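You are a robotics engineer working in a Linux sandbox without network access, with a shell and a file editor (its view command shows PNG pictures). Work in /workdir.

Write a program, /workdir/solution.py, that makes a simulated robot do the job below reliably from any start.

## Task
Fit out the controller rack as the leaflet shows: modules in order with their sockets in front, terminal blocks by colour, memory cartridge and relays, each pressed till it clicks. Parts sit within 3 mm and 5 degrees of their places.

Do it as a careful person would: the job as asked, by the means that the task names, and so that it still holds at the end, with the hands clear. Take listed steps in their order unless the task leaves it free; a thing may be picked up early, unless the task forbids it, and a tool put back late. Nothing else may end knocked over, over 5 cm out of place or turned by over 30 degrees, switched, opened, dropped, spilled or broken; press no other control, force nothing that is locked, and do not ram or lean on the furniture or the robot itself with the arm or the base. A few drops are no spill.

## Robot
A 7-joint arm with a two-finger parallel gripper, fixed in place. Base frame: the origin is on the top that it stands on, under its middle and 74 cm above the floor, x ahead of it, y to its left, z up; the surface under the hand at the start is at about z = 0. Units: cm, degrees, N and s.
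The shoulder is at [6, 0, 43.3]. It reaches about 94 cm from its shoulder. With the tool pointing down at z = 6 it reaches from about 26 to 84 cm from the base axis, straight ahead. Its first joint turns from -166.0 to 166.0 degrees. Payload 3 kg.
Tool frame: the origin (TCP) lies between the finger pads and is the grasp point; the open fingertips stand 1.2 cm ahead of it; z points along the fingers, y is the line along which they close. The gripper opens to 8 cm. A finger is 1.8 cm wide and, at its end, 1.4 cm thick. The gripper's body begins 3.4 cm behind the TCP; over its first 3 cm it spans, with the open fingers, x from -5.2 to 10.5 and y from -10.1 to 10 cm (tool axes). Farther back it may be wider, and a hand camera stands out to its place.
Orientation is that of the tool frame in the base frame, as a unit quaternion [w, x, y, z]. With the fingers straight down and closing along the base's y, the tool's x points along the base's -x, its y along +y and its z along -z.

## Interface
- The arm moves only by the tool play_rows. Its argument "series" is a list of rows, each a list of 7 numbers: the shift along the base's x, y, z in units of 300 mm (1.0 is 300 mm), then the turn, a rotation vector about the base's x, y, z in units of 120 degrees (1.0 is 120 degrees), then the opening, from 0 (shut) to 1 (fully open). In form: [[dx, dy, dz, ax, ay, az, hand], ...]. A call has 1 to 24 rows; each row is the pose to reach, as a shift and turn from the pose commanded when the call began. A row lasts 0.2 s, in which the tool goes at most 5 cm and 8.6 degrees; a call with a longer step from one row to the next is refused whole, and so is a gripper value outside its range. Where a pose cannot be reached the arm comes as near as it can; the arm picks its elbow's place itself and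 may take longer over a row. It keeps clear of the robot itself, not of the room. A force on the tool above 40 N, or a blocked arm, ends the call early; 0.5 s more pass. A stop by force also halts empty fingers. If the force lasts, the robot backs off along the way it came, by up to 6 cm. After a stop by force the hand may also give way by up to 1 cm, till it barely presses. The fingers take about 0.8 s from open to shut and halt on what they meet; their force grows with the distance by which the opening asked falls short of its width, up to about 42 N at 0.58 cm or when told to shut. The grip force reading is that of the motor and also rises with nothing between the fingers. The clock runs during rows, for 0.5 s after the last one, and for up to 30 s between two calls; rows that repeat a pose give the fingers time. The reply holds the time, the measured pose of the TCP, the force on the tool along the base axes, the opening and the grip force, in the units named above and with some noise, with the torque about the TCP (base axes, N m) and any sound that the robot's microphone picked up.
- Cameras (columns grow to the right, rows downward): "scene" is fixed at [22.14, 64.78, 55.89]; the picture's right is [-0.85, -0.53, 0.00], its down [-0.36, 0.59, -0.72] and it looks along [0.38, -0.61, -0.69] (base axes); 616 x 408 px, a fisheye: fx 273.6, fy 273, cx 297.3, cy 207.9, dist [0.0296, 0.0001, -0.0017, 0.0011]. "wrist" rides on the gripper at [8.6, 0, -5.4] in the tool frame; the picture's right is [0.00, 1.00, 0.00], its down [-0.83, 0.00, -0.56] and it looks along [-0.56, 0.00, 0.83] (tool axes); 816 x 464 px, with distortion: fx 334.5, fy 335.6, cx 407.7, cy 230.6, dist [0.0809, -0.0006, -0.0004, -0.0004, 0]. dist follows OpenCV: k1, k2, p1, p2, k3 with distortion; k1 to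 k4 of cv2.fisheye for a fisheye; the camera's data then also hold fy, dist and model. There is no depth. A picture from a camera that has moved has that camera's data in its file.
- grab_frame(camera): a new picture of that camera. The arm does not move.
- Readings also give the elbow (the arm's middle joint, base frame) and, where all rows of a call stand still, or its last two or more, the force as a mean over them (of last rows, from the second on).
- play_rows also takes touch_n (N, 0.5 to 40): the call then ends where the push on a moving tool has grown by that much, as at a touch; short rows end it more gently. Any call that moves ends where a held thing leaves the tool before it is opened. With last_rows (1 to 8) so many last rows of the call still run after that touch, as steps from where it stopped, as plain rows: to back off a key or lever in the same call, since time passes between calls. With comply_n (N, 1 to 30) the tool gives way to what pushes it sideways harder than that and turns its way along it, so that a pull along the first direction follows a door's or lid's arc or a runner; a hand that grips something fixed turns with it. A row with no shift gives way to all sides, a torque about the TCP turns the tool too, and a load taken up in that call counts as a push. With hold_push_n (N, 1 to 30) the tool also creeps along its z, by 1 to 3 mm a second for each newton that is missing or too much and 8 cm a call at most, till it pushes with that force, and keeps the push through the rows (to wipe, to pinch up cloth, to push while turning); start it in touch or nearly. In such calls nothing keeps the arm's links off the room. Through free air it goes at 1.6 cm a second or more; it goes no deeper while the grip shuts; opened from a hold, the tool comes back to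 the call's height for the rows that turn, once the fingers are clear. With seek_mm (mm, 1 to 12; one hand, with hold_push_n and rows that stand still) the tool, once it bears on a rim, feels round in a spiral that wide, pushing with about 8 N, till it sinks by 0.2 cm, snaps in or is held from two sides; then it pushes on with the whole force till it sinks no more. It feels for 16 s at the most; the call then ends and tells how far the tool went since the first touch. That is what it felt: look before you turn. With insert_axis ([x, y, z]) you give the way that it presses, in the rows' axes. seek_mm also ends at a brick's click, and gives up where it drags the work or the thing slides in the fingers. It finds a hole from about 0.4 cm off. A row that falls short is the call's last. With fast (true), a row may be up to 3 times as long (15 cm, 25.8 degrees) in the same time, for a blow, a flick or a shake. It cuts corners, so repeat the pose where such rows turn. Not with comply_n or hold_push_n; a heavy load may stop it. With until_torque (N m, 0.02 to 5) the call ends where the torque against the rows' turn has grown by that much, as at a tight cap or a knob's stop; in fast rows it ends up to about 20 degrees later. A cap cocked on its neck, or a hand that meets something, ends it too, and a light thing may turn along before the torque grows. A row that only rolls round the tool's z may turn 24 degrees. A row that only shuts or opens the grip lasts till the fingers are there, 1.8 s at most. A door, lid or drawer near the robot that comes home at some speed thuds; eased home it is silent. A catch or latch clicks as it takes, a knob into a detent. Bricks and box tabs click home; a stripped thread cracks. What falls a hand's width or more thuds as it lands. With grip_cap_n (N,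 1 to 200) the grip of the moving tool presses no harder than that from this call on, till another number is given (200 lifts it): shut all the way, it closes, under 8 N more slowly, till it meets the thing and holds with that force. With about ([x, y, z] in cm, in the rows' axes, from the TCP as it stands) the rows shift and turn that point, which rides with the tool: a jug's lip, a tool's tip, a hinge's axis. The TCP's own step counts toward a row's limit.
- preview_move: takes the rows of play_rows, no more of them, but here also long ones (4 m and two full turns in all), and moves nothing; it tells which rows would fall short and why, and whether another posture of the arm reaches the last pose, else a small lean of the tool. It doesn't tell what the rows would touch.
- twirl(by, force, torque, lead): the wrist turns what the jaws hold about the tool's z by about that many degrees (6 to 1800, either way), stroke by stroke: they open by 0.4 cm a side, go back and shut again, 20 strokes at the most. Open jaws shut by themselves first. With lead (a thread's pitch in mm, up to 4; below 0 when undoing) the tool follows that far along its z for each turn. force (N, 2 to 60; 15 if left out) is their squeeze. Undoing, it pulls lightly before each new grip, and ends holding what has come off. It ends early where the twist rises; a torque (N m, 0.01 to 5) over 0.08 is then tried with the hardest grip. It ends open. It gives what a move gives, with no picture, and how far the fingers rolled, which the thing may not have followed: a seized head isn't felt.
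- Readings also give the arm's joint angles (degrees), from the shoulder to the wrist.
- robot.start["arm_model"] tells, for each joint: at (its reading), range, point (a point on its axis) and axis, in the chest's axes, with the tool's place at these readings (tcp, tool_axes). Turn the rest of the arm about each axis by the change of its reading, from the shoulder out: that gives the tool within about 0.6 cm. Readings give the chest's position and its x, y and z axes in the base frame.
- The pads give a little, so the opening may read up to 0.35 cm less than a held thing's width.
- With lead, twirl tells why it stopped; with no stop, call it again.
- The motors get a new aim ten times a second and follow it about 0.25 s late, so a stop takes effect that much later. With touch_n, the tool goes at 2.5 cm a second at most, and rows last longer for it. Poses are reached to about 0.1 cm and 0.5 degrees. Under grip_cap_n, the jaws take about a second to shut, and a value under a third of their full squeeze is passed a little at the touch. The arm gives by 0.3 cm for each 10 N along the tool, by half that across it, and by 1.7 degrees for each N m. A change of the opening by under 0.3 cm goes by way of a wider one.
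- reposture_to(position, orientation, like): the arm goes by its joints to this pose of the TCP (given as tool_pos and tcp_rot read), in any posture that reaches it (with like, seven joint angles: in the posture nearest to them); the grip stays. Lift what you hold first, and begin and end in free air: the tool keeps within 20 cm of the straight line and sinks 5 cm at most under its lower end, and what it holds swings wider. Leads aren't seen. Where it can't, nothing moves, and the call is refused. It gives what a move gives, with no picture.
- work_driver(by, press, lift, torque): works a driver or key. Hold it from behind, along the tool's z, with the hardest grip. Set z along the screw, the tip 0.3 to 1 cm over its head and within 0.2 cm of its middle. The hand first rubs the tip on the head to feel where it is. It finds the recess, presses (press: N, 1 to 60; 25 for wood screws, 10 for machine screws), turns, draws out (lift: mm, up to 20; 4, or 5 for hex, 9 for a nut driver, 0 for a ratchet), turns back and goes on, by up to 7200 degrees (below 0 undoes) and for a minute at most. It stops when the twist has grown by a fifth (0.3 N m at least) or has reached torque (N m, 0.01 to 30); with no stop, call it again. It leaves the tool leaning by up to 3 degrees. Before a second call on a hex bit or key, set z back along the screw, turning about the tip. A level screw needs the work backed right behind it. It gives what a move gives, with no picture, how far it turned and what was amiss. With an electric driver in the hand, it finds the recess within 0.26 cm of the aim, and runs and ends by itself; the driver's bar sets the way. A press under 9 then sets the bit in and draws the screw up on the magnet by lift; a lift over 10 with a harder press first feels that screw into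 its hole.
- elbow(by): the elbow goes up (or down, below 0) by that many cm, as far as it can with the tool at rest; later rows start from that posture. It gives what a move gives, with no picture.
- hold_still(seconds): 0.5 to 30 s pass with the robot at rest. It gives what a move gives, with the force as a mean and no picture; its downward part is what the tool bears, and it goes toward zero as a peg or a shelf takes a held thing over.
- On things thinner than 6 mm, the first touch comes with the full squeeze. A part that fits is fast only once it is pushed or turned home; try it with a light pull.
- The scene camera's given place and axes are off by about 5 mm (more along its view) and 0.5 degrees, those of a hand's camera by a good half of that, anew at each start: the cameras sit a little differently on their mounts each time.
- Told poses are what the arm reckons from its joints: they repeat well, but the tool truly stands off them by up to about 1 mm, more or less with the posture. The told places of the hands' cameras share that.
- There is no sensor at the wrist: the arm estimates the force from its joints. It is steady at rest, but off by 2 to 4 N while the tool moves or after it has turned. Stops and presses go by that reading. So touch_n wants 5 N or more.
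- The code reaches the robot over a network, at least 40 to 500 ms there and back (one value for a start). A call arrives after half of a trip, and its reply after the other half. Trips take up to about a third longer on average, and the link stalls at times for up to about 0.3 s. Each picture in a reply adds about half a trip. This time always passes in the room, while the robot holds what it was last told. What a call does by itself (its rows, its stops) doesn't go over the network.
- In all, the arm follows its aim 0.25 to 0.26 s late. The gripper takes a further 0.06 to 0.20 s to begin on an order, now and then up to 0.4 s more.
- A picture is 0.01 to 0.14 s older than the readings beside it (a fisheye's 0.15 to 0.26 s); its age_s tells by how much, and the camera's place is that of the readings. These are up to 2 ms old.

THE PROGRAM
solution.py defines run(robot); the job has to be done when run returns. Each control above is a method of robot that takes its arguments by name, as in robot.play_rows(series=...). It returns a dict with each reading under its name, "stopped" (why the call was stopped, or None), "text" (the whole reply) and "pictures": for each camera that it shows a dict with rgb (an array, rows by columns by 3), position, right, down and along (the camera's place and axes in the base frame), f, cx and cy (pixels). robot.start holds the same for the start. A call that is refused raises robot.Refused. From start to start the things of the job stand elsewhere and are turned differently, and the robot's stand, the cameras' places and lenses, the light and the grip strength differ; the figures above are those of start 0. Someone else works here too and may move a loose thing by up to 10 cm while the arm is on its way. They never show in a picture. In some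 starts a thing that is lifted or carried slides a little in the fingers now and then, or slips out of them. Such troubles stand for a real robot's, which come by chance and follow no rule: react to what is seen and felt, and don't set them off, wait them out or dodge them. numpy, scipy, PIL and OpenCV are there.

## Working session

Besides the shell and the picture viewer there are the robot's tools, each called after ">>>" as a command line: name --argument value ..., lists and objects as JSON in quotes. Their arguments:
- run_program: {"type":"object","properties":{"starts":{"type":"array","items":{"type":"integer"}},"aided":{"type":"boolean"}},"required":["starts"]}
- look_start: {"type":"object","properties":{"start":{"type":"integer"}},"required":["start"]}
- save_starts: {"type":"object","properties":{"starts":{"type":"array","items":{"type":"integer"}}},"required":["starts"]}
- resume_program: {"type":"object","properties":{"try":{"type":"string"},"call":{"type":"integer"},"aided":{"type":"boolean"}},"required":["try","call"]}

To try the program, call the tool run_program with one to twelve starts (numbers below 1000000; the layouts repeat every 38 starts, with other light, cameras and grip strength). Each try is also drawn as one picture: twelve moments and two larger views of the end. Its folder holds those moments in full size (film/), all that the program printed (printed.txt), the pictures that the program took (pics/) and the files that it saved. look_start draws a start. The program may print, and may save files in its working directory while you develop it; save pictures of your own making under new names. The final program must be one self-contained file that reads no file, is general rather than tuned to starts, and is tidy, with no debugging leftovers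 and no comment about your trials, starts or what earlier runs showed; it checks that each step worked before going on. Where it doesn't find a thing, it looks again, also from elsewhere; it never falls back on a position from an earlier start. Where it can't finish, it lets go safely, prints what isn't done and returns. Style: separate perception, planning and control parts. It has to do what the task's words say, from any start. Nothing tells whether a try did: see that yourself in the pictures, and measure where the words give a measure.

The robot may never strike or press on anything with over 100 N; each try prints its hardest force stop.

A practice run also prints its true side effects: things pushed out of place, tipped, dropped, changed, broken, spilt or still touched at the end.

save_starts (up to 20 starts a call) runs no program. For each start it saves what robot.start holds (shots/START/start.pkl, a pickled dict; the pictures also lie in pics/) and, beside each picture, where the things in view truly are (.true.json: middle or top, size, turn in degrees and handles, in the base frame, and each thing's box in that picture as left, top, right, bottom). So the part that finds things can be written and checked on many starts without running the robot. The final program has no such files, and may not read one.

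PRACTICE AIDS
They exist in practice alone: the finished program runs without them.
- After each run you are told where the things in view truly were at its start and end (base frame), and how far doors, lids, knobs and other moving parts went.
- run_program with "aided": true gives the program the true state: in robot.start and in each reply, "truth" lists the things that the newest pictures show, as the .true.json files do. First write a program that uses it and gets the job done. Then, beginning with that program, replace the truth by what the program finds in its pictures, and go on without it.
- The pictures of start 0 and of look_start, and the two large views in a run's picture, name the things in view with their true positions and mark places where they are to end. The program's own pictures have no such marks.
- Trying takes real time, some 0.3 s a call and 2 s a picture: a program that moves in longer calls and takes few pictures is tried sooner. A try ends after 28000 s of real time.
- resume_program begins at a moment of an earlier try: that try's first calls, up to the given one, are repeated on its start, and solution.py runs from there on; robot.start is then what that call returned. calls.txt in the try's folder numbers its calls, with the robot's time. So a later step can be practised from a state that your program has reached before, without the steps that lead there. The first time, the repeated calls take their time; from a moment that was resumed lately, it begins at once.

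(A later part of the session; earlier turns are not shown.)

```bash
cd /workdir && cat src/b_perception.py
```

```text
# ======================================================================================
# Perception
# ======================================================================================

# For each coloured tone: its hue, the hue's tolerance and the saturation from which it counts.
HUES = {RED: (0, 10, 0.28), ORANGE: (22, 10, 0.42), YELLOW: (47, 11, 0.44), GREEN: (132, 30, 0.18),
        BLUE: (225, 18, 0.26)}
TABLE_CHROMA = np.array([0.19, -0.19], np.float32)  # log red/green and log blue/green
EDGE_STEP = 0.5  # px between the samples across an edge
LIKELY, SURE = 1.05, 1.4  # qualities of a match


def sample(image, pixels, interpolation=cv2.INTER_LINEAR):
    """The image's values at a grid of pixel places."""
    return cv2.remap(image, pixels.astype(np.float32), None, interpolation, borderMode=cv2.BORDER_REPLICATE)


class Camera:
    """The wrist camera: its lens, its place on the tool and its colour balance."""

    def __init__(self, picture, tool, opening):
        self.height, self.width = picture["rgb"].shape[:2]
        self.focal = np.array([picture["f"], picture.get("fy", picture["f"])], float)
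        self.centre = np.array([picture["cx"], picture["cy"]], float)
        self.distortion = np.array(picture.get("dist", np.zeros(5)), float)
        axes = np.column_stack([picture[key] for key in ("right", "down", "along")])
        self.mount = invert(tool) @ make_pose(turn(turn_vector(axes)), picture["position"])
        shanks = [[(0.5, side * (opening / 2 + y), z) for y in np.linspace(1.3, 1.7, 9)]
                  for side in (-1, 1) for z in np.linspace(-2.0, -1.5, 9)]
        pixels = self.project(apply(invert(self.mount), shanks))
        white = np.median(sample(np.asarray(picture["rgb"], np.float32), pixels), axis=(0, 1)) + 1
        self.gains = (white.mean() / white).astype(np.float32)
        self.table_chroma, self.table_value = TABLE_CHROMA, float(white.mean())

    def project(self, points):
        """Pixels of points in the camera's frame; those behind it land far outside the picture."""
        flat = points[..., :2] / np.maximum(points[..., 2:], 1e-3)
        flat = flat / np.maximum(length(flat)[..., None] / 2.5, 1)
        x, y = flat[..., 0], flat[..., 1]
        k1, k2, p1, p2, k3 = self.distortion
        r2 = x * x + y * y
        radial = 1 + r2 * (k1 + r2 * (k2 + r2 * k3))
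        bent = np.stack([x * radial + 2 * p1 * x * y + p2 * (r2 + 2 * x * x),
                         y * radial + p1 * (r2 + 2 * y * y) + 2 * p2 * x * y], -1)
        return bent * self.focal + self.centre

    def rays(self, pixels):
        bent = (np.asarray(pixels, float).reshape(-1, 1, 2) - self.centre) / self.focal
        flat = cv2.undistortPoints(bent, np.eye(3), self.distortion).reshape(-1, 2)
        return unit(np.column_stack([flat, np.ones(len(flat))]))

    def tone_maps(self, image):
        """For each tone, how well each pixel of a balanced image shows it (0 to 255)."""
        smooth = cv2.GaussianBlur(image, (0, 0), 0.9) + 1
        hue, saturation, value = cv2.split(cv2.cvtColor(smooth, cv2.COLOR_RGB2HSV))
        chroma = np.log(smooth[..., ::2] / smooth[..., 1:2])
        table = length(chroma[::4, ::4] - TABLE_CHROMA) < 0.09
        if table.mean() > 0.08:
            self.table_chroma = np.median(chroma[::4, ::4][table], axis=0)
            self.table_value = float(np.median(value[::4, ::4][table]))
        brightness = np.log(value / self.table_value)
        brownness = chroma @ self.table_chroma / (self.table_chroma @ self.table_chroma)
        grey = ramp(brownness, 0.7, 0.5) * ramp(saturation, 0.38, 0.26)
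        bright = 1 / (1 + np.exp(-(brightness + 0.22) / 0.16))
        black = ramp(brightness, -0.7, -1.0) * ramp(saturation, 0.55, 0.4)
        maps = {tone: ramp(abs((hue - centre + 180) % 360 - 180), 1.3 * width, 0.7 * width)
                * ramp(saturation, least, least + 0.12) for tone, (centre, width, least) in HUES.items()}
        maps[LIGHT] = grey * np.sqrt(bright)
        maps[DARK] = np.maximum(grey * np.sqrt(1 - bright), black)
        maps[BLACK] = np.maximum(grey * (1 - bright), black)
        maps[SHADE] = 1 - bright
        maps[TABLE] = ramp(length(chroma - self.table_chroma), 0.16, 0.09) * (1 - black)
        maps[ANY] = np.full_like(value, 0.5)
        return np.stack([(255 * maps[tone]).astype(np.uint8) for tone in range(ANY + 1)])


class View:
    """One wrist picture with the tool pose at which it was taken."""

    def __init__(self, camera, picture, tool, opening):
        self.camera, self.tool = camera, tool
        self.image = np.asarray(picture["rgb"], np.float32) * camera.gains
        self.maps = camera.tone_maps(self.image)
        self.fingers = [Thing(FINGER, pose) for pose in finger_poses(tool, opening)]

    @property
    def pose(self):
        return self.tool @ self.camera.mount

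    @property
    def eye(self):
        return self.pose[:3, 3]

    def project(self, points):
        return self.camera.project(apply(invert(self.pose), points))

    def rays(self, pixels):
        return self.camera.rays(pixels) @ self.pose[:3, :3].T

    def contains(self, pixels, border=0):
        limit = np.array([self.camera.width, self.camera.height]) - 1 - border
        return ((pixels >= border) & (pixels <= limit)).all(-1)

    def shows(self, tones, pixels):
        """How well the pixels show the tones, from 0 to 1."""
        columns = np.clip(np.rint(pixels[..., 0]), 0, self.camera.width - 1).astype(int)
        rows = np.clip(np.rint(pixels[..., 1]), 0, self.camera.height - 1).astype(int)
        return self.maps[tones, rows, columns] / np.float32(255)

    def depth_of(self, things, rays):
        """Distance along each ray to the fingers or the nearest of the things."""
        eye = self.eye
        return np.min([thing.trace(eye, rays)[0] for thing in [*self.fingers, *things]], axis=0)

    def sees(self, points, things):
        offsets = points - self.eye
        return self.contains(self.project(points)) & (self.depth_of(things, unit(offsets)) > length(offsets))

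    def scale_at(self, point):
        """Pixels per cm."""
        return self.camera.focal[0] / max((point - self.eye) @ self.pose[:3, 2], 4.0)


def tone_weights(shape, tones, covered):
    """For a drawn shape, weights that reward each tone where it is due, and punish the body's tone around it."""
    width = max(2, round(0.11 * np.sqrt(covered.sum())))
    rim = cv2.dilate(covered.astype(np.uint8), np.ones((2 * width + 1,) * 2, np.uint8)).astype(bool) & ~covered
    weights = {tone: (tones == tone) / np.sqrt((tones == tone).sum() + 0.1 * covered.sum() + 1)
               for tone in set(shape.tones) - {ANY}}
    weights[shape.tones[0]] = weights[shape.tones[0]] - rim / np.sqrt(rim.sum() + 1)
    total = sum(abs(weight).sum() for weight in weights.values()) + 1e-9
    return {tone: (weight / total).astype(np.float32) for tone, weight in weights.items()}


def agreement(thing, view, others):
    """How well the picture's tones agree with the thing (-1 to 1), and the share of it that is in sight."""
    eye = view.eye
    ahead = unit(thing.middle - eye)
    right = unit(np.cross(view.pose[:3, 1], ahead))
    steps = np.linspace(-1.25, 1.25, 64) * thing.shape.radius
    points = thing.middle + steps[None, :, None] * right + steps[:, None, None] * np.cross(ahead, right)
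    rays, pixels = unit(points - eye).reshape(-1, 3), view.project(points)
    inside = view.contains(pixels)
    if not inside.any():
        return 0.0, 0.0
    depth, tones = (a.reshape(inside.shape) for a in thing.trace(eye, rays))
    covered = np.isfinite(depth)
    behind = view.depth_of(others, rays).reshape(inside.shape)
    open_ = inside & (behind > np.where(covered, depth - 0.3, length(thing.middle - eye)))
    score = seen = 0.0
    for tone, weight in tone_weights(thing.shape, tones, covered).items():
        score += (weight * (2 * view.shows(tone, pixels) - 1))[open_].sum()
        seen += abs(weight)[open_].sum()
    return score / (seen + 1e-6), (open_ & covered).sum() / max(covered.sum(), 1)


def search(shape, rotations, view, place, level, reach, others, count=1):
    """Slides drawings of the shape over a level around a place; returns the best (score, pose) pairs."""
    eye = view.eye
    centre = np.array([place[0], place[1], level + shape.size.min() / 2])
    stretch = min(length(centre - eye) / max(eye[2] - centre[2], 1), 2.5) if shape.radius < 10 else 1
    cell = min(shape.radius * np.sqrt(stretch) / 15, 0.6)
    inner, outer = int(1.25 * shape.radius * stretch / cell), int(reach / cell)
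    steps = cell * np.arange(-inner - outer, inner + outer + 1)
    points = centre + steps[None, :, None] * X + steps[:, None, None] * Y
    pixels = view.project(points)
    open_ = view.sees(points.reshape(-1, 3), others).reshape(pixels.shape[:2])
    evidence = {tone: ((sample(view.maps[tone], pixels) / 127.5 - 1) * open_).astype(np.float32)
                for tone in set(shape.tones) - {ANY}}
    window = points[outer:outer + 2 * inner + 1, outer:outer + 2 * inner + 1]
    rays = unit(window - eye).reshape(-1, 3)
    found = []
    for rotation in rotations:
        pose = shape.resting(rotation, place, level)
        depth, tones = (a.reshape(window.shape[:2]) for a in Thing(shape, pose).trace(eye, rays))
        scores = sum(cv2.matchTemplate(evidence[tone], weight, cv2.TM_CCORR)
                     for tone, weight in tone_weights(shape, tones, np.isfinite(depth)).items())
        _, best, _, (column, row) = cv2.minMaxLoc(scores)
        found.append((best, shifted(pose, cell * np.array([column - outer, row - outer, 0]))))
    distinct = []
    for score, pose in sorted(found, key=lambda pair: -pair[0]):
        if len(distinct) < count and all(pose_gap(pose, other)[1] > 25 for _, other in distinct):
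            distinct.append((score, pose))
    return distinct


def visible_edges(thing, view, others):
    """Edge pieces in sight: their points, pixels, half spans and normals in the picture, and the tones beside them."""
    middles, spans, first, second, rounding = thing.shape.edges()
    eye = view.eye
    towards = unit(apply(invert(thing.pose), eye) - middles)
    a, b = (towards * first).sum(1, keepdims=True), (towards * second).sum(1, keepdims=True)
    outward = unit(np.where(a * b < 0, first * abs(b) + second * abs(a), first + second))
    points = apply(thing.pose, middles + rounding[:, None] * (outward - first - second))
    spans = spans @ thing.pose[:3, :3].T
    pixels = view.project(points)
    along = (view.project(points + spans) - view.project(points - spans)) / 2
    least, most = np.minimum(a, b)[:, 0], np.maximum(a, b)[:, 0]
    keep = np.flatnonzero(view.contains(pixels, 5) & (length(along) > 0.6) & (most > 0.08)
                          & ((least < 0) | (least > 0.2)))
    if len(keep):
        offsets = apply(thing.pose, middles[keep]) - eye
        keep = keep[thing.trace(eye, unit(offsets))[0] > length(offsets) - 0.06]
    if not len(keep):
        return None
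    points, pixels, along = points[keep], pixels[keep], along[keep]
    normals = unit(along[:, ::-1] * (1, -1))
    clear, tones = np.ones(len(keep), bool), []
    for side in (-1, 1):
        tones.append(thing.trace(eye, view.rays(pixels + side * 1.5 * normals))[1])
        clear &= view.depth_of(others, view.rays(pixels + side * 2.5 * normals)) > length(points - eye) - 0.3
    return [array[clear] for array in (points, pixels, along, normals, *tones)] if clear.any() else None


def edge_evidence(thing, view, others, offsets, pivot, axes):
    """For each edge piece in sight: how it moves with the pose, and the contrast and merit at each offset across it."""
    edges = visible_edges(thing, view, others)
    if edges is None:
        return None
    points, pixels, along, normals, before, after = edges
    wide = np.concatenate([offsets[0] - EDGE_STEP * np.arange(3, 0, -1), offsets,
                           offsets[-1] + EDGE_STEP * np.arange(1, 4)])
    line = pixels[:, None] + wide[None, :, None] * normals[:, None]
    colours = np.mean([sample(view.image, line + k * along[:, None], cv2.INTER_CUBIC)
                       for k in np.linspace(-0.9, 0.9, 5)], axis=0)
    contrast = length(colours[:, 5:-1] + colours[:, 4:-2] - colours[:, 2:-4] - colours[:, 1:-5]) / 2
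    change = view.shows(after[:, None], line) - view.shows(before[:, None], line)
    fitting = np.clip(0.4 + 1.5 * (change[:, 6:] - change[:, :-6]), 0.05, 1)
    strength = np.maximum(contrast - 3, 0)
    slope = np.column_stack([((view.project(points + 0.01 * axis) - pixels) * normals).sum(1) / 0.01
                             for axis in np.eye(3)])
    motion = np.hstack([slope @ axes, np.radians(np.cross(points - pivot, slope)) @ axes])
    return motion, contrast, fitting * strength / (strength + 12)


def coarse_step(motion, merit, offsets, spread):
    """The pose change, drawn from within the spread, that lays the most edge pieces on likely edges."""
    random = np.random.default_rng(0)
    rows = np.arange(0, len(motion), 1 + len(motion) // 250)
    best = np.zeros(6)
    for narrowing, blur in ((1, 2.5), (0.35, 1.5), (0.12, 1.0)):
        soft = cv2.GaussianBlur(merit[rows].astype(np.float32), (15, 1), blur)
        steps = np.vstack([best, best + narrowing * spread * random.standard_normal((2000, 6))])
        columns = np.rint((steps @ motion[rows].T - offsets[0]) / EDGE_STEP).astype(int)
        within = np.clip(columns, 0, len(offsets) - 1)
        scores = (soft[np.arange(len(rows)), within] * (within == columns)).mean(1)
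        best = steps[(scores - 0.002 * ((steps / spread) ** 2).sum(1)).argmax()]
    return best


def fit_edges(thing, views, spread, others, axes=np.eye(3)):
    """Refines a pose on the edges in the views; returns it with the share of edge pieces that were found.

    `spread` is the uncertainty of the given pose: three shifts along `axes` and three turns about them.
    """
    spread = np.maximum(np.array(spread, float), 1e-4)
    pivot = thing.middle
    scale = max(view.scale_at(pivot) for view in views)
    first_reach = np.clip(2 * scale * (spread[:3].max() + np.radians(spread[3:].max()) * thing.shape.radius / 2), 4, 30)

    def changed(by):
        rotation = turn(axes @ by[3:])
        return make_pose(rotation, pivot + axes @ by[:3] - rotation @ pivot) @ thing.pose

    change, support = np.zeros(6), 0.0
    for stage, reach in enumerate((int(first_reach), 4, 3)):
        offsets = np.arange(-reach, reach + 0.1, EDGE_STEP)
        moved = Thing(thing.shape, changed(change))
        evidence = [edge_evidence(moved, view, others, offsets, moved.middle, axes) for view in views]
        evidence = [found for found in evidence if found is not None]
        if not evidence:
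            return thing.pose, 0.0
        motion, contrast, merit = (np.vstack(column) for column in zip(*evidence))
        left, middle, right = contrast[:, :-2], contrast[:, 1:-1], contrast[:, 2:]
        peaks = merit[:, 1:-1] * ((middle > left) & (middle >= right))
        places = offsets[1:-1] + EDGE_STEP * np.clip((right - left) / (2 * abs(2 * middle - left - right) + 1e-6), -1, 1)
        step = coarse_step(motion, merit, offsets, spread) if stage == 0 else np.zeros(6)
        rows = np.arange(len(motion))
        for tolerance in (1.5, 1.0, 0.7):
            misses = places - (motion @ step)[:, None]
            weights = peaks / (1 + (misses / tolerance) ** 2) ** 1.5
            chosen = weights.argmax(1)
            weighted = 2 * motion.T * weights[rows, chosen]
            step = np.linalg.solve(weighted @ motion + np.diag(spread ** -2),
                                   weighted @ places[rows, chosen] - change / spread ** 2)
        change += step
        support = ((abs(misses[rows, chosen]) < 1.0) & (peaks[rows, chosen] > 0.08)).sum() / (len(rows) + 3)
    return changed(change), support


def headings(step, full=360):
    return [turn(Z * angle) for angle in np.arange(0, full, step)]


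def ground_point(view, pixel, level):
    ray = view.rays(pixel)[0]
    return view.eye + ray * (level - view.eye[2]) / min(ray[2], -0.1)


def judge(shape, pose, view, spread, others, axes=np.eye(3)):
    """Fits a pose to a view; returns how good the match is (0 to 2) and the fitted pose."""
    pose, support = fit_edges(Thing(shape, pose), [view], spread, others, axes)
    score, seen = agreement(Thing(shape, pose), view, others)
    return (score + support) * ramp(seen, 0.1, 0.5), pose


def best_of(matches):
    return max(matches, key=lambda match: match[0], default=(0.0, None))


def find_rack(view, others):
    """The rack's pose as it appears in the view, or None if the view doesn't show it well."""
    for _, rough in search(RACK, headings(5), view, ground_point(view, view.camera.centre, 0), 0, 55, others, count=3):
        rotations = [turn(Z * angle) @ rough[:3, :3] for angle in (-4, -2, 0, 2, 4)]
        rough = search(RACK, rotations, view, rough[:3, 3], 0, 3, others)[0][1]
        fits = [fit_edges(Thing(RACK, rough @ ends), [view], (0.5, 0.5, 0.3, 0, 0, 1.2), others)[0]
                for ends in BOTH_ENDS]
        quality, pose = best_of(judge(RACK, fit, view, (0.15, 0.15, 0.3, 0.6, 0.6, 0.4), others) for fit in fits)
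        if quality > SURE:
            return pose
    return None


def calibrate(camera, sightings):
    """Finds the camera's true mount from (view, apparent rack pose) pairs; returns the rack's true pose."""
    marks = np.array([(x, y, 1) for x in (-11, 11) for y in (-3, 3)], float)
    seen = [(view.tool, apply(invert(view.pose) @ pose, marks)) for view, pose in sightings]
    rough = levelled(sightings[-1][1])

    def unpack(values):
        return (camera.mount @ make_pose(turn(values[3:6]), values[:3]),
                rough @ make_pose(turn(Z * values[9]), values[6:9]))

    def errors(values):
        mount, rack = unpack(values)
        misses = [(apply(tool @ mount, points) - apply(rack, marks)).ravel() / (0.002 * length(points).mean())
                  for tool, points in seen]
        return np.concatenate(misses + [values[:6] / 0.5, [rack[2, 3] / 0.04]])

    camera.mount, rack_pose = unpack(least_squares(errors, np.zeros(10), loss="soft_l1").x)
    return rack_pose


def find_leaflet(views, rack, others):
    """The pose of the leaflet, which stands behind the rack and faces it, or None."""
    others = [*others, Thing(Shape([box(90, (-90, 7), (0, 0.5))]), rack.pose)]
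    rotations = [turn(Z * angle) @ rack.pose[:3, :3] for angle in range(-30, 31, 2)]
    rough = [search(LEAFLET_FOOT, rotations, view, apply(rack.pose, (0, 25, 0)), 0, 30, others)[0] for view in views]
    grid = np.stack(np.meshgrid(np.arange(-60, 60.1, 0.5), np.arange(0.5, 12, 0.5), 0), -1)[:, :, 0]
    best = 0.45, None
    for _, foot in sorted(rough, key=lambda pair: -pair[0])[:3]:
        pose = foot @ make_pose(LEAFLET_LEAN, (0, 0, 0.15))
        points = apply(pose, grid)
        paper = sum((view.shows(LIGHT, view.project(points)) - 0.3)
                    * view.sees(points.reshape(-1, 3), others).reshape(grid.shape[:2]) for view in views)
        covered = np.convolve(paper.sum(0), np.ones(int(2 * LEAFLET.size[0])), "same")
        pose = pose @ make_pose(position=grid[0, covered.argmax()] * X)
        for spread in ((1, 0.5, 0, 0, 0, 1.5), (0.4, 0.2, 0.1, 0.5, 0, 0.5)):
            pose, support = fit_edges(Thing(LEAFLET, pose), views, spread, others, foot[:3, :3])
        if support > best[0]:
            best = support, pose
    return best[1]


def unexplained_patches(view, known):
    """For each tone, the (pixel, area in px) of the patches that no known thing accounts for."""
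    stride = 3
    pixels = np.stack(np.meshgrid(np.arange(1, view.camera.width, stride), np.arange(1, view.camera.height, stride)), -1)
    rays, eye = view.rays(pixels), view.eye
    nearest, due = np.full(len(rays), np.inf), np.full(len(rays), TABLE)
    for thing in [*view.fingers, *known]:
        depth, tones = thing.trace(eye, rays)
        due[depth < nearest] = tones[depth < nearest]
        nearest = np.minimum(nearest, depth)
    due = due.reshape(pixels.shape[:2])
    greys = (LIGHT, DARK, BLACK)
    patches = {}
    for tone in (*HUES, LIGHT, BLACK):
        alike = (tone,) if tone in HUES else greys
        explained = cv2.dilate(np.isin(due, (*alike, SHADE, ANY)).astype(np.uint8), np.ones((5, 5), np.uint8))
        shown = np.max([view.shows(other, pixels) for other in alike], axis=0) > 0.55
        mask = cv2.morphologyEx((shown & (explained == 0)).astype(np.uint8), cv2.MORPH_CLOSE, np.ones((3, 3), np.uint8))
        mask = cv2.morphologyEx(mask, cv2.MORPH_OPEN, np.ones((2, 2), np.uint8))
        _, _, stats, centres = cv2.connectedComponentsWithStats(mask)
        patches[tone] = [(stride * centre, stride ** 2 * area) for centre, area in zip(centres[1:], stats[1:, 4])]
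    return patches


class Scene:
    """What is known of the room, kept up to date from each view."""

    def __init__(self, camera, parts):
        self.camera, self.parts = camera, parts
        self.rack, self.leaflet, self.stand = Thing(RACK), Thing(LEAFLET), Thing(ROBOT_STAND, np.eye(4))
        self.held = None
        self.spots = np.array(list(itertools.product(range(-30, 31, 3), range(-24, 19, 3), [0])), float)
        self.bare = np.zeros(len(self.spots), bool)

    def known(self, besides=None):
        things = (self.rack, self.leaflet, self.stand, *self.parts)
        return [thing for thing in things if thing.pose is not None and thing is not besides]

    def loose(self):
        return [part for part in self.parts if not part.seated and part is not self.held]

    def missing(self):
        return [part for part in self.loose() if part.pose is None]

    def obstacles(self, besides=None):
        """The known things, with the leaflet's stand or, while that is not found, all the room where it may be."""
        if self.rack.pose is None:
            tall = Thing(Shape([box(150, 150, (0, 26))]), np.eye(4))
        elif self.leaflet.pose is None:
            tall = Thing(Shape([box(40, (0, 30), (-17, 0))]), self.rack.pose @ make_pose(LEAFLET_LEAN, (0, 13, 0)))
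        else:
            tall = Thing(LEAFLET_WITH_STAND, self.leaflet.pose)
        return [*self.known(besides), tall]

    def hidden(self, point, eyes, besides=None):
        """For each place of the camera, whether a known thing stands between it and the point."""
        offsets = eyes - point
        depths = np.array([thing.trace(point, unit(offsets))[0] for thing in self.known(besides)])
        return ((depths > 0.5) & (depths < length(offsets))).any(0)

    def open_ground(self):
        return X * 50 if self.rack.pose is None else apply(self.rack.pose, (0, -12, 0))

    def bare_spots(self):
        return apply(self.rack.pose, self.spots[self.bare])

    def with_all_seated_but(self, last):
        """A copy of the scene as it will be when only that part is left."""
        future = copy.copy(self)
        future.parts = [copy.copy(part) for part in self.parts if part is not last]
        for part in future.parts:
            part.pose = part.seats(self.rack.pose)[0]
        return future

    def observe(self, view):
        """Follows the loose parts that the view shows, and looks in it for the missing ones."""
        for part in self.loose():
            if part.pose is not None:
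                self.follow(part, view)
        for small in (False, True):
            wanted = [part for part in self.missing() if part.reversible == small]
            patches = unexplained_patches(view, self.known()) if wanted else {}
            for part in wanted:
                self.discover(part, view, patches[part.shape.tones[0]])
        spots = apply(self.rack.pose, self.spots)
        shown = view.sees(spots, self.known())
        around = spots[:, None] + 1.5 * CORNER_SIGNS * (1, 1, 0)
        self.bare[shown] = view.shows(TABLE, view.project(around[shown])).mean(1) > 0.7

    def follow(self, part, view):
        others = self.known(part)
        score, seen = agreement(part, view, others)
        if seen < 0.4:
            return
        quality, pose = judge(part.shape, part.pose, view, (0.25, 0.25, 0, 0, 0, 4), others)
        if not part.reversible:
            straight, reversed_ = (agreement(Thing(part.shape, pose @ end), view, others)[0] for end in BOTH_ENDS)
            if reversed_ > straight + 0.05:
                quality, pose = quality + reversed_ - straight, pose @ HALF_TURN
        if quality < SURE and seen > 0.75:
            quality, pose = best_of([(quality + 0.15 * (quality > LIKELY), pose), self.match(part, view, part.middle, 2.5)])
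        if quality > LIKELY:
            self.record(part, view, pose, quality)
        elif score < 0 and seen > 0.7:
            part.lose()

    def discover(self, part, view, patches):
        matches = []
        for pixel, area in sorted(patches, key=lambda patch: -patch[1]):
            place = ground_point(view, pixel, part.shape.size.min() / 2)
            size = np.sqrt(area) / view.scale_at(place)
            if (len(matches) < 6 and 0.45 * part.shape.radius < size < 15 and length(place - self.rack.middle) < 60
                    and view.sees(place[None], [thing for thing in self.known() if thing.shape.radius > 20])[0]):
                matches.append(self.match(part, view, place, 1 + 0.7 * size))
        quality, pose = best_of(matches)
        if quality > LIKELY + 0.1:
            self.record(part, view, pose, quality)

    def match(self, part, view, point, reach):
        """The best (quality, pose) of the part, resting in any way on any surface near the line of sight to a point."""
        shape, others = part.shape, self.known(part)
        places = []
        for level in RESTING_LEVELS:
            place = ground_point(view, view.project(point), level + shape.size.mean() / 2)
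            if level == 0 or (abs(self.heights_around(place, 0.7 * shape.radius) - level) < 0.15).any():
                places.append((place, level))
        upright = headings(12, 180 if part.reversible else 360)
        fallen = [heading @ side for heading in headings(12)
                  for side in [*ON_A_SIDE[:2 if part.reversible else 4], UPSIDE_DOWN]]
        matches = []
        for rotations, handicap in ((upright, 0), (fallen, 0.08)):
            rough = [found for place, level in places
                     for found in search(shape, rotations, view, place, level, reach, others, count=4) if found[0] > 0]
            for _, pose in sorted(rough, key=lambda found: -found[0])[:6]:
                quality, pose = judge(shape, pose, view, (0.25, 0.25, 0, 0, 0, 7), others)
                matches.append((quality - handicap, pose))
            if not rough or best_of(matches)[0] > SURE:
                break
        return best_of(matches)

    def heights_around(self, place, radius):
        """Heights of the rack and the seated parts around a place."""
        above = place * (1, 1, 0) + 500 * Z
        steps = np.linspace(-radius, radius, 5)
        rays = unit(np.array(list(itertools.product(steps, steps, [-500]))))
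        fixed = [self.rack, *(part for part in self.parts if part.seated)]
        return np.maximum(500 - np.min([thing.trace(above, rays)[0] for thing in fixed], axis=0), 0)

    def record(self, part, view, pose, quality):
        """Takes over a newly seen pose, unless it only repeats one that was seen better."""
        there = Thing(part.shape, pose)
        seen = agreement(there, view, self.known(part))[1]
        sighting = length(there.middle - view.eye) * (1 + 3 * ramp(quality, SURE, LIKELY)) / seen ** 2
        if part.pose is None or sighting < 1.3 * part.sighting or (
                length(apply(pose, part.shape.corners) - apply(part.pose, part.shape.corners)).max() > sighting / 60):
            note("record", part.name, "%.2f %.0f" % (quality, sighting), apply(pose, part.shape.middle), turn_vector(pose[:3, :3]).round()) if part.pose is None or pose_gap(pose, part.pose)[0] > 0.3 or pose_gap(pose, part.pose)[1] > 8 else 0
            part.pose, part.sighting = pose, sighting
        part.seen_in = view

    def locate_held(self, view, grip):
        """Where the held part sits in the tool frame, given where it was thought to sit, with the match's quality."""
        part, others, axes = self.held, self.known(self.held), view.tool[:3, :3]
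        quality, pose = judge(part.shape, view.tool @ grip, view, (0.15, 0.03, 0.12, 0.3, 2, 0.3), others, axes)
        part.pose = pose
        return quality, invert(view.tool) @ pose

    def locate_rack(self, view):
        """The rack's pose as this view shows it, which cancels the arm's small errors in this posture."""
        seated = [part for part in self.parts if part.seated]
        boxes = RACK.boxes + [(centre + part.seat, *rest) for part in seated for centre, *rest in part.shape.boxes]
        others = [thing for thing in self.known(self.rack) if thing not in seated]
        pose, support = fit_edges(Thing(Shape(boxes), self.rack.pose), [view], (0.1, 0.1, 0.05, 0.1, 0.1, 0.2), others)
        note("  rack %.2f" % support, apply(invert(self.rack.pose) @ pose, self.held.seat) - self.held.seat)
        return pose if support > 0.4 else self.rack.pose
```

```bash
cd /workdir && cat src/c_planning.py
```

```text
# ======================================================================================
# Planning
# ======================================================================================

TOOL_DOWN = np.diag([-1.0, 1.0, -1.0])
TRAVEL_CLEARANCE = 2.0
PICK_HOVER = 5.6
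PLACE_HOVERS = (2.2, 3.8, 5.5, 7.4, 9.4, 12)
SET_DOWN_COST = 7.0

# Choices of a grasp, each with its cost: the depth of the pads' middle under the part's top, and the room between
# each open finger and the part.
GRASP_DEPTHS = ((1.3, 0.0), (0.7, 0.2), (0.4, 0.8), (0.1, 1.8), (-0.2, 3.5))
FINGER_GAPS = ((0.5, 0.0), (0.22, 1.5))
GRASP_TILTS = (0, 8, 16, 24, 31, 40, 48, 55)


def joint_travel(a, b):
    """Roughly how far the hand moves between two postures."""
    return length((a - b) * (1, 0.9, 0.7, 0.7, 0.4, 0.4, 0.25))


class Grasp(NamedTuple):
    """A way to hold a part, or a stack of such ways."""
    hold: np.ndarray  # the tool's pose in the part's frame
    width: float
    opening: float
    cost: float = 0.0

    def select(self, index):
        return Grasp(*(np.asarray(field)[index] for field in self))


class Stop(NamedTuple):
    """Where the hand takes or leaves a part, and where it hovers before that."""
    contact: np.ndarray
    hover: np.ndarray
    posture: np.ndarray


class Transfer(NamedTuple):
    """A way to bring a part to its seat or, where no grasp allows that, to a better place on the table."""
    cost: float
    grasp: Grasp
    pick: Stop
    place: Stop
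    target: np.ndarray
    seats: bool


def grasps_of(shape, pose):
    """All the grasps from above on two opposite faces of a resting part."""
    vertical = abs(pose[2, :3]).argmax()
    up = np.eye(3)[vertical] * np.sign(pose[2, vertical])
    centre, half = shape.centres[0], shape.halves[0]
    tilts = np.unique(np.outer((-1, 1), GRASP_TILTS))
    grasps = []
    for closing, across in itertools.permutations({0, 1, 2} - {vertical}):
        line, side = np.eye(3)[closing], np.eye(3)[across]
        middle = np.where(line, shape.middle, centre)
        rotations = turn(tilts[:, None] * line) @ np.column_stack([np.cross(up, line), line, -up])
        for (depth, depth_cost), (gap, gap_cost), offset, end in itertools.product(
                GRASP_DEPTHS, FINGER_GAPS, (0, -1, 1), BOTH_ENDS):
            if depth < half[vertical]:
                pads = middle + up * (half[vertical] - depth) + side * offset * 0.55 * half[across]
                cost = depth_cost + gap_cost + 2 * abs(offset) + 0.5 * (closing != 1)
                grasps += [(hold, shape.size[closing], shape.size[closing] + 2 * gap, cost)
                           for hold in make_pose(rotations, pads - PAD_AHEAD * rotations[:, :, 2]) @ end]
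    return Grasp(*map(np.array, zip(*grasps)))


def skewed(grasps):
    """Variants of the plainer grasps that meet the part's faces a little askew."""
    plain = grasps.select(grasps.cost < 1.4)
    skews = make_pose(turn([12 * X, -12 * X, 18 * Z, -18 * Z]))
    holds = (plain.hold[:, None] @ skews).reshape(-1, 4, 4)
    openings = np.minimum(plain.opening + 1, FULL_OPENING)
    return Grasp(holds, *(np.repeat(field, len(skews)) for field in (plain.width, openings, plain.cost)))


def squared(shape, hold):
    """The hold once the shut pads have centred the part and turned it flat against them."""
    line = hold[:3, 1]
    face = np.eye(3)[abs(line).argmax()] * np.sign(line[abs(line).argmax()])
    rotation = turn(unit(np.cross(line, face)) * angle_between(line, face)) @ hold[:3, :3]
    return make_pose(rotation, np.where(face, shape.middle, hold[:3, 3]))


def tilt_cost(poses, holds):
    """What the tool's lean costs, for each hold (rows) and each pose of the part (columns)."""
    tilt = angle_between(holds[:, None, :3, 2], -poses[None, :, 2, :3])
    return np.where(tilt < 62, (tilt / 35) ** 2, np.inf)


class Kinematics:
    """The arm's chain of joints, from the model that the robot gives at the start. Works on stacks of postures."""

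    def __init__(self, start):
        model = start["arm_model"]
        chest = make_pose(np.transpose(start["chest axes"]), start["chest position"])
        self.home = np.array(model["at"], float)
        self.low, self.high = np.array(model["range"], float).T
        self.points, self.axes = apply(chest, model["point"]), unit(np.array(model["axis"]) @ chest[:3, :3].T)
        self.tool = chest @ make_pose(turn(turn_vector(np.transpose(model["tool_axes"]))), model["tcp"])

    def forward(self, joints):
        """The tool's poses, and a point on each joint's axis with its direction."""
        rotation, origin = np.tile(np.eye(3), (len(joints), 1, 1)), np.zeros((len(joints), 3))
        points, axes = [], []
        for point, axis, angles in zip(self.points, self.axes, (joints - self.home).T):
            points.append(rotation @ point + origin)
            axes.append(rotation @ axis)
            rotation = rotation @ turn(angles[:, None] * axis)
            origin = points[-1] - rotation @ point
        return make_pose(rotation, origin) @ self.tool, np.stack(points, 1), np.stack(axes, 1)

    def plain_postures(self, tools):
        """Rough postures with the elbow up."""
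        wrists = tools[:, :3, 3] - 20.7 * tools[:, :3, 2] - self.points[0]
        azimuth = np.degrees(np.arctan2(wrists[:, 1], wrists[:, 0]))
        yaw = np.degrees(np.arctan2(-tools[:, 0, 1] - tools[:, 1, 0], tools[:, 1, 1] - tools[:, 0, 0]))
        joints = np.tile((0.0, 30, 0, 125, 0, 25, 0), (len(tools), 1))
        joints[:, 0], joints[:, 6] = azimuth, (azimuth - yaw + 225) % 360 - 225
        return joints

    def inverse(self, tools, seeds=None):
        """Postures near the seeds that reach the poses, and how strained they are (inf where out of reach)."""
        seeds = self.plain_postures(tools) if seeds is None else np.broadcast_to(seeds, (len(tools), 7))
        joints = np.clip(seeds, self.low, self.high)
        stiffness = np.array([0.3, 0.05, 3, 0.05, 0.15, 0.05, 0.05])
        for pull in np.geomspace(0.3, 1e-5, 18):
            reached, points, axes = self.forward(joints)
            error = np.hstack([tools[:, :3, 3] - reached[:, :3, 3],
                               0.4 * turn_vector(tools[:, :3, :3] @ reached[:, :3, :3].swapaxes(1, 2))])
            slopes = np.dstack([np.radians(np.cross(axes, reached[:, None, :3, 3] - points)), 0.4 * axes])
            excess = joints - np.clip(joints, self.low + 10, self.high - 10)
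            barrier = 30.0 * (excess != 0)
            normal = slopes @ slopes.swapaxes(1, 2) + np.eye(7) * (pull * (stiffness + barrier) + pull / 5)[:, None]
            wanted = slopes @ error[..., None] - pull * (stiffness * (joints - seeds) + barrier * excess)[..., None]
            step = np.linalg.solve(normal, wanted)[..., 0]
            joints = np.clip(joints + step / np.maximum(abs(step).max(1, keepdims=True) / 25, 1), self.low, self.high)
        room = np.minimum(joints - self.low, self.high - joints).min(1)
        strain = (3 * ramp(room, 18, 2) ** 2 + 4 * ramp(joints[:, 3], 65, 40) ** 2
                  + (joints[:, 2] / 50) ** 2 + (joints[:, 4] / 90) ** 2)
        return joints, np.where((length(error) < 0.1) & (room > 2) & (joints[:, 3] > 40), strain, np.inf)


class Obstacles:
    """The solid boxes of some things and the table, to measure clearances against."""

    def __init__(self, things):
        things = [*things, Thing(TABLE_TOP, np.eye(4))]
        self.centres = np.vstack([apply(thing.pose, thing.shape.centres[thing.shape.solid]) for thing in things])
        self.halves = np.vstack([thing.shape.halves[thing.shape.solid] for thing in things])
        self.axes = np.array([thing.pose[:3, :3].T for thing in things for _ in range(thing.shape.solid.sum())])

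    def distances(self, points):
        """From each point to each box."""
        local = (points @ self.axes.reshape(-1, 3).T).reshape(*points.shape[:-1], -1, 3)
        return length(np.maximum(abs(local - (self.axes @ self.centres[..., None])[..., 0]) - self.halves, 0))

    def clearance(self, shape, poses, enough):
        """The gap to the nearest box (below zero where they overlap) at each pose, by separating axes."""
        axes, halves = poses[:, :3, :3].swapaxes(1, 2), shape.halves[shape.solid]
        centres = shape.centres[shape.solid] @ axes + poses[:, None, :3, 3]
        pose, own, other = np.nonzero(self.distances(centres) - length(halves)[:, None] < enough)
        first, second = axes[pose], self.axes[other]
        crossed = unit(np.cross(first[:, :, None], second[:, None]).reshape(-1, 9, 3) + 1e-6)
        normals = np.concatenate([first, second, crossed], axis=1)
        gaps = (abs(normals @ (self.centres[other] - centres[pose, own])[..., None])
                - abs(normals @ first.swapaxes(1, 2)) @ halves[own][..., None]
                - abs(normals @ second.swapaxes(1, 2)) @ self.halves[other][..., None])
        least = np.full(len(poses), float(enough))
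        np.minimum.at(least, pose, gaps.max(axis=(1, 2)))
        return least

    def hand_clearance(self, tools, openings, enough):
        fingers = [self.clearance(FINGER, pose, enough) for pose in finger_poses(tools, openings)]
        return np.min([self.clearance(HAND, tools, enough), *fingers], axis=0)

    def arm_clearance(self, tools, joint_points):
        """The same for the wrist and the forearm, taken as balls."""
        elbows, wrists = joint_points[:, 3], joint_points[:, 5]
        balls = np.stack([tools[:, :3, 3] - 22 * tools[:, :3, 2], wrists, 0.7 * wrists + 0.3 * elbows], 1)
        return (self.distances(balls).min(2) - (7, 8.5, 9)).min(1)


class Planner:
    """Chooses grasps, viewpoints and routes that keep clear of what the scene holds."""

    def __init__(self, kinematics, scene):
        self.kinematics, self.scene = kinematics, scene

    def clearance(self, obstacles, joints, opening, load):
        """Tool poses and clearances at the postures; `load` is None or a thing posed in the tool frame."""
        tools, points, _ = self.kinematics.forward(joints)
        gaps = [obstacles.hand_clearance(tools, opening, TRAVEL_CLEARANCE), obstacles.arm_clearance(tools, points)]
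        if load:
            gaps.append(obstacles.clearance(load.shape, tools @ load.pose, TRAVEL_CLEARANCE))
        return tools, np.min(gaps, axis=0)

    def route(self, start, goal, opening, load=None):
        """The postures through which the arm passes freely from one posture to another, or None."""
        obstacles = Obstacles(self.scene.obstacles(self.scene.held))
        ends, end_gaps = self.clearance(obstacles, np.array([start, goal]), opening, load)
        end_gaps = np.minimum(0.6 * end_gaps, end_gaps - 0.2)

        def free(a, b):
            tools, gaps = self.clearance(obstacles, np.linspace(a, b, 2 + int(joint_travel(a, b))), opening, load)
            away = length(tools[:, None, :3, 3] - ends[:, :3, 3])
            needed = np.minimum((end_gaps + 0.15 * np.maximum(away - 4, 0) ** 1.5).min(1), TRAVEL_CLEARANCE)
            return (gaps >= needed).all()

        offsets = np.array(list(itertools.product((0, 4, 8, 13, 20, 28), (0, 8, 18))), float)
        stages = []
        for tool, posture in zip(ends, (start, goal)):
            inward = unit((self.scene.open_ground() - tool[:3, 3]) * (1, 1, 0))
            postures, strain = self.kinematics.inverse(shifted(tool, offsets @ (Z, inward)), posture)
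            stages.append([posture] + [via for via in postures[1:][np.isfinite(strain[1:])]])
        leaves = functools.cache(lambda side, k: k == 0 or free(stages[side][0], stages[side][k]))

        def effort(pair):
            first, second = stages[0][pair[0]], stages[1][pair[1]]
            return (joint_travel(start, first) + joint_travel(first, second) + joint_travel(second, goal)
                    + 10 * np.count_nonzero(pair))

        for i, j in sorted(itertools.product(*(range(len(stage)) for stage in stages)), key=effort):
            if leaves(0, i) and leaves(1, j) and free(stages[0][i], stages[1][j]):
                return [stage[k] for stage, k in zip(stages, (i, j)) if k]
        return None

    def viewpoints(self, target, distance, side, slant, joints):
        """(tool pose, posture) pairs, best first, from which the camera sees the target.

        The camera should stand `slant` degrees off the vertical, toward the direction `side`.
        """
        yaw, lean, scale = np.array(list(itertools.product(range(0, 360, 15), (-12, 0, 12, 25, 40), (1, 0.85, 1.25)))).T
        mount = self.scene.camera.mount
        sight = mount[:3, :3] @ unit(np.array([0, -0.1, 1]))
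        pitch = angle_between(sight, Z) - slant - lean
        rotations = turn(yaw[:, None] * Z) @ TOOL_DOWN @ turn(pitch[:, None] * Y)
        eyes = target - distance * scale[:, None] * (rotations @ sight)
        tools = make_pose(rotations, eyes - rotations @ mount[:3, 3])
        postures, strain = self.kinematics.inverse(tools)
        _, gaps = self.clearance(Obstacles(self.scene.obstacles()), postures, FULL_OPENING, None)
        cost = (strain + angle_between(np.cross(Z, rotations[:, :, 1]), unit(side * (1, 1, 0))) / 40 + abs(lean) / 15
                + 4 * abs(scale - 1) + joint_travel(joints, postures) / 300 + 6 * self.scene.hidden(target, eyes))
        cost[gaps < TRAVEL_CLEARANCE] = np.inf
        return [(tools[k], postures[k]) for k in np.argsort(cost)[:6] if np.isfinite(cost[k])]

    def rate_stops(self, part, poses, grasps, lifts, joints):
        """The cost of taking or leaving the part at each pose with each grasp, coming along `lifts`, and the stops."""
        obstacles = Obstacles(self.scene.obstacles(part))
        tools = poses @ grasps.hold
        hovers = shifted(tools, lifts)
        body = Obstacles([Thing(part.shape, make_pose(position=100 * Z))]).clearance(HAND, shifted(grasps.hold, 100 * Z), 1.5)
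        fingers, load = np.full(len(tools), 0.5), np.full(len(tools), 0.2)
        for share in (0, 1, 0.15, 0.35, 0.65):
            live = np.minimum(body, fingers) > 0.08
            if live.any():
                raised = shifted(tools[live], share * lifts[live])
                body[live] = np.minimum(body[live], obstacles.clearance(HAND, raised, 1.5))
                for finger in finger_poses(raised, grasps.opening[live]):
                    fingers[live] = np.minimum(fingers[live], obstacles.clearance(FINGER, finger, 0.5))
                if share > 0.2:
                    carried = shifted(poses, share * lifts)[live]
                    load[live] = np.minimum(load[live], obstacles.clearance(part.shape, carried, 0.2))
        live = np.minimum(body, fingers) > 0.08
        cost = np.where(live, 3 * ramp(body, 1.5, 0) ** 2 + 4 * ramp(fingers, 0.5, 0) ** 2 + 5 * (load < 0.05), np.inf)
        postures = np.zeros((len(tools), 7))
        if live.any():
            seeds = None
            for stage in (tools[live], hovers[live]):
                seeds, strain = self.kinematics.inverse(stage, seeds)
                gaps = obstacles.arm_clearance(*self.kinematics.forward(seeds)[:2])
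                cost[live] += np.where(gaps > 0, strain / 2 + ramp(gaps, 2, 0), np.inf)
            postures[live] = seeds
            cost += joint_travel(joints, postures) / 150
        return cost, [Stop(*fields) for fields in zip(tools, hovers, postures)]

    def rate_picks(self, part, pose, grasps, joints, failed=()):
        lifts = -PICK_HOVER * (pose @ grasps.hold)[:, :3, 2]
        cost, stops = self.rate_stops(part, pose, grasps, lifts, joints)
        hovers = np.array([stop.hover for stop in stops])
        eyes = (hovers @ self.scene.camera.mount)[:, :3, 3]
        corners = apply(pose, part.shape.centres[0] + 0.6 * CORNER_SIGNS * part.shape.halves[0])
        cost += 8 * np.mean([self.scene.hidden(corner, eyes, part) for corner in corners], axis=0) ** 2
        return cost + failure_cost(stops, failed), stops

    def rate_places(self, part, poses, grasps, joints, failed=()):
        obstacles = Obstacles(self.scene.obstacles(part))
        heights = np.full(len(poses), float(PLACE_HOVERS[-1]))
        for height in PLACE_HOVERS[-2::-1]:
            heights[obstacles.clearance(part.shape, shifted(poses, height * Z), 1.2) > 1.15] = height
        cost, stops = self.rate_stops(part, poses, grasps, heights[:, None] * Z, joints)
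        return cost + failure_cost(stops, failed), stops

    def resting_places(self, part, joints):
        """Poses on the bare table from which the part can be taken better, with their costs."""
        spots = self.scene.bare_spots()
        room = Obstacles(self.scene.obstacles(part)).distances(spots + 2 * Z)[:, :-1].min(1)
        reach = length((spots - self.kinematics.points[0])[:, :2])
        merit = 3 * ramp(room, 11, 4) + 2 * ramp(abs(reach - 54), 6, 22) + length(spots - part.middle) / 60
        chosen = []
        for k in np.argsort(merit):
            if len(chosen) < 4 and room[k] > part.shape.radius + 1.5 and all(length(spots[k] - spots[chosen]) > 8):
                chosen.append(k)
        leans = [(np.eye(3), 0)] + [(turn(axis * lean), 2) for axis in (X, Y) for lean in (-6, 6)]
        if quarter_turns_from_upright(part.pose) > 0:
            leans += [(side, 2 * SET_DOWN_COST) for side in ON_A_SIDE]
        places = [(part.shape.resting(heading @ self.scene.rack.pose[:3, :3] @ lean, spots[k], 0), merit[k] + cost)
                  for k in chosen for heading in headings(45) for lean, cost in leans]
        if not places:
            return np.zeros((0, 4, 4)), np.zeros(0)
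        poses, costs = map(np.array, zip(*places))
        plain = grasps_of(part.shape, np.eye(4))
        best = (plain.cost + tilt_cost(np.eye(4)[None], plain.hold)[:, 0]).argsort()[:2]
        upright = np.array([levelled(pose) for pose in poses])
        onward = np.min([self.rate_places(part, upright, plain.select([k] * len(poses)), joints)[0] for k in best], axis=0)
        return poses, SET_DOWN_COST + costs + np.minimum(onward, SET_DOWN_COST)

    def cheapest(self, part, grasps, targets, target_costs, seats, joints, failed, limit=np.inf):
        """The best transfer among these grasps and targets that costs less than the limit, or None."""
        bounds = grasps.cost[:, None] + target_costs + tilt_cost(targets, grasps.hold)
        picks = {0: None} if part is self.scene.held else {}
        if not picks:
            bounds += tilt_cost(part.pose[None], grasps.hold)
        best = None
        for _ in range(60):
            order = bounds.argsort(axis=None)[:120]
            rows, columns = np.unravel_index(order[bounds.flat[order] < limit], bounds.shape)
            if not len(rows):
                break
            if any(row not in picks for row in rows):
                new = [row for row in bounds.min(1).argsort() if row not in picks][:120]
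                cost, stops = self.rate_picks(part, part.pose, grasps.select(new), joints, failed)
                bounds[new] += cost[:, None]
                picks.update(zip(new, stops))
                continue
            cost, stops = self.rate_places(part, targets[columns], grasps.select(rows), joints, failed)
            cost += bounds[rows, columns]
            bounds[rows, columns] = np.inf
            k = cost.argmin()
            if cost[k] < (best.cost if best else limit):
                best = Transfer(cost[k], grasps.select(rows[k]), picks[rows[k]], stops[k], targets[columns[k]], seats)
                limit = 0.85 * cost[k] - 0.5
        return best

    def transfer(self, part, grasps, may_seat, joints, failed):
        """The best transfer of the part with one of the grasps, or None."""
        best = self.cheapest(part, grasps, part.seats(self.scene.rack.pose), 0, True, joints, failed) if may_seat else None
        if best is None or best.cost > SET_DOWN_COST + 2:
            limit = best.cost if best else np.inf
            best = self.cheapest(part, grasps, *self.resting_places(part, joints), False, joints, failed, limit) or best
        return best

    def fetch(self, part, may_seat, joints, failed):
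        """The best transfer of a loose part, or None."""
        grasps = grasps_of(part.shape, part.pose)
        return (self.transfer(part, grasps, may_seat, joints, failed)
                or self.transfer(part, skewed(grasps), False, joints, failed))

    def will_be_hemmed_in(self, part, joints):
        """Whether the other parts, once seated, would leave no good way to take this one."""
        later = Planner(self.kinematics, self.scene.with_all_seated_but(part))
        grasps = grasps_of(part.shape, part.pose)
        plan = later.transfer(part, grasps, True, joints, [])
        if plan and plan.cost < 2 * SET_DOWN_COST:
            return False
        now = self.transfer(part, grasps, False, joints, [])
        return now is not None and (plan is None or now.cost < plan.cost - 3)


def failure_cost(stops, failed):
    """Discourages tool poses like those that have failed."""
    tools = np.array([stop.contact for stop in stops])
    return sum(4 * ramp(length(tools[:, :3, 3] - pose[:3, 3]), 3, 1)
               * ramp(length(turn_vector(tools[:, :3, :3] @ pose[:3, :3].T)), 25, 0) for pose in failed)
```

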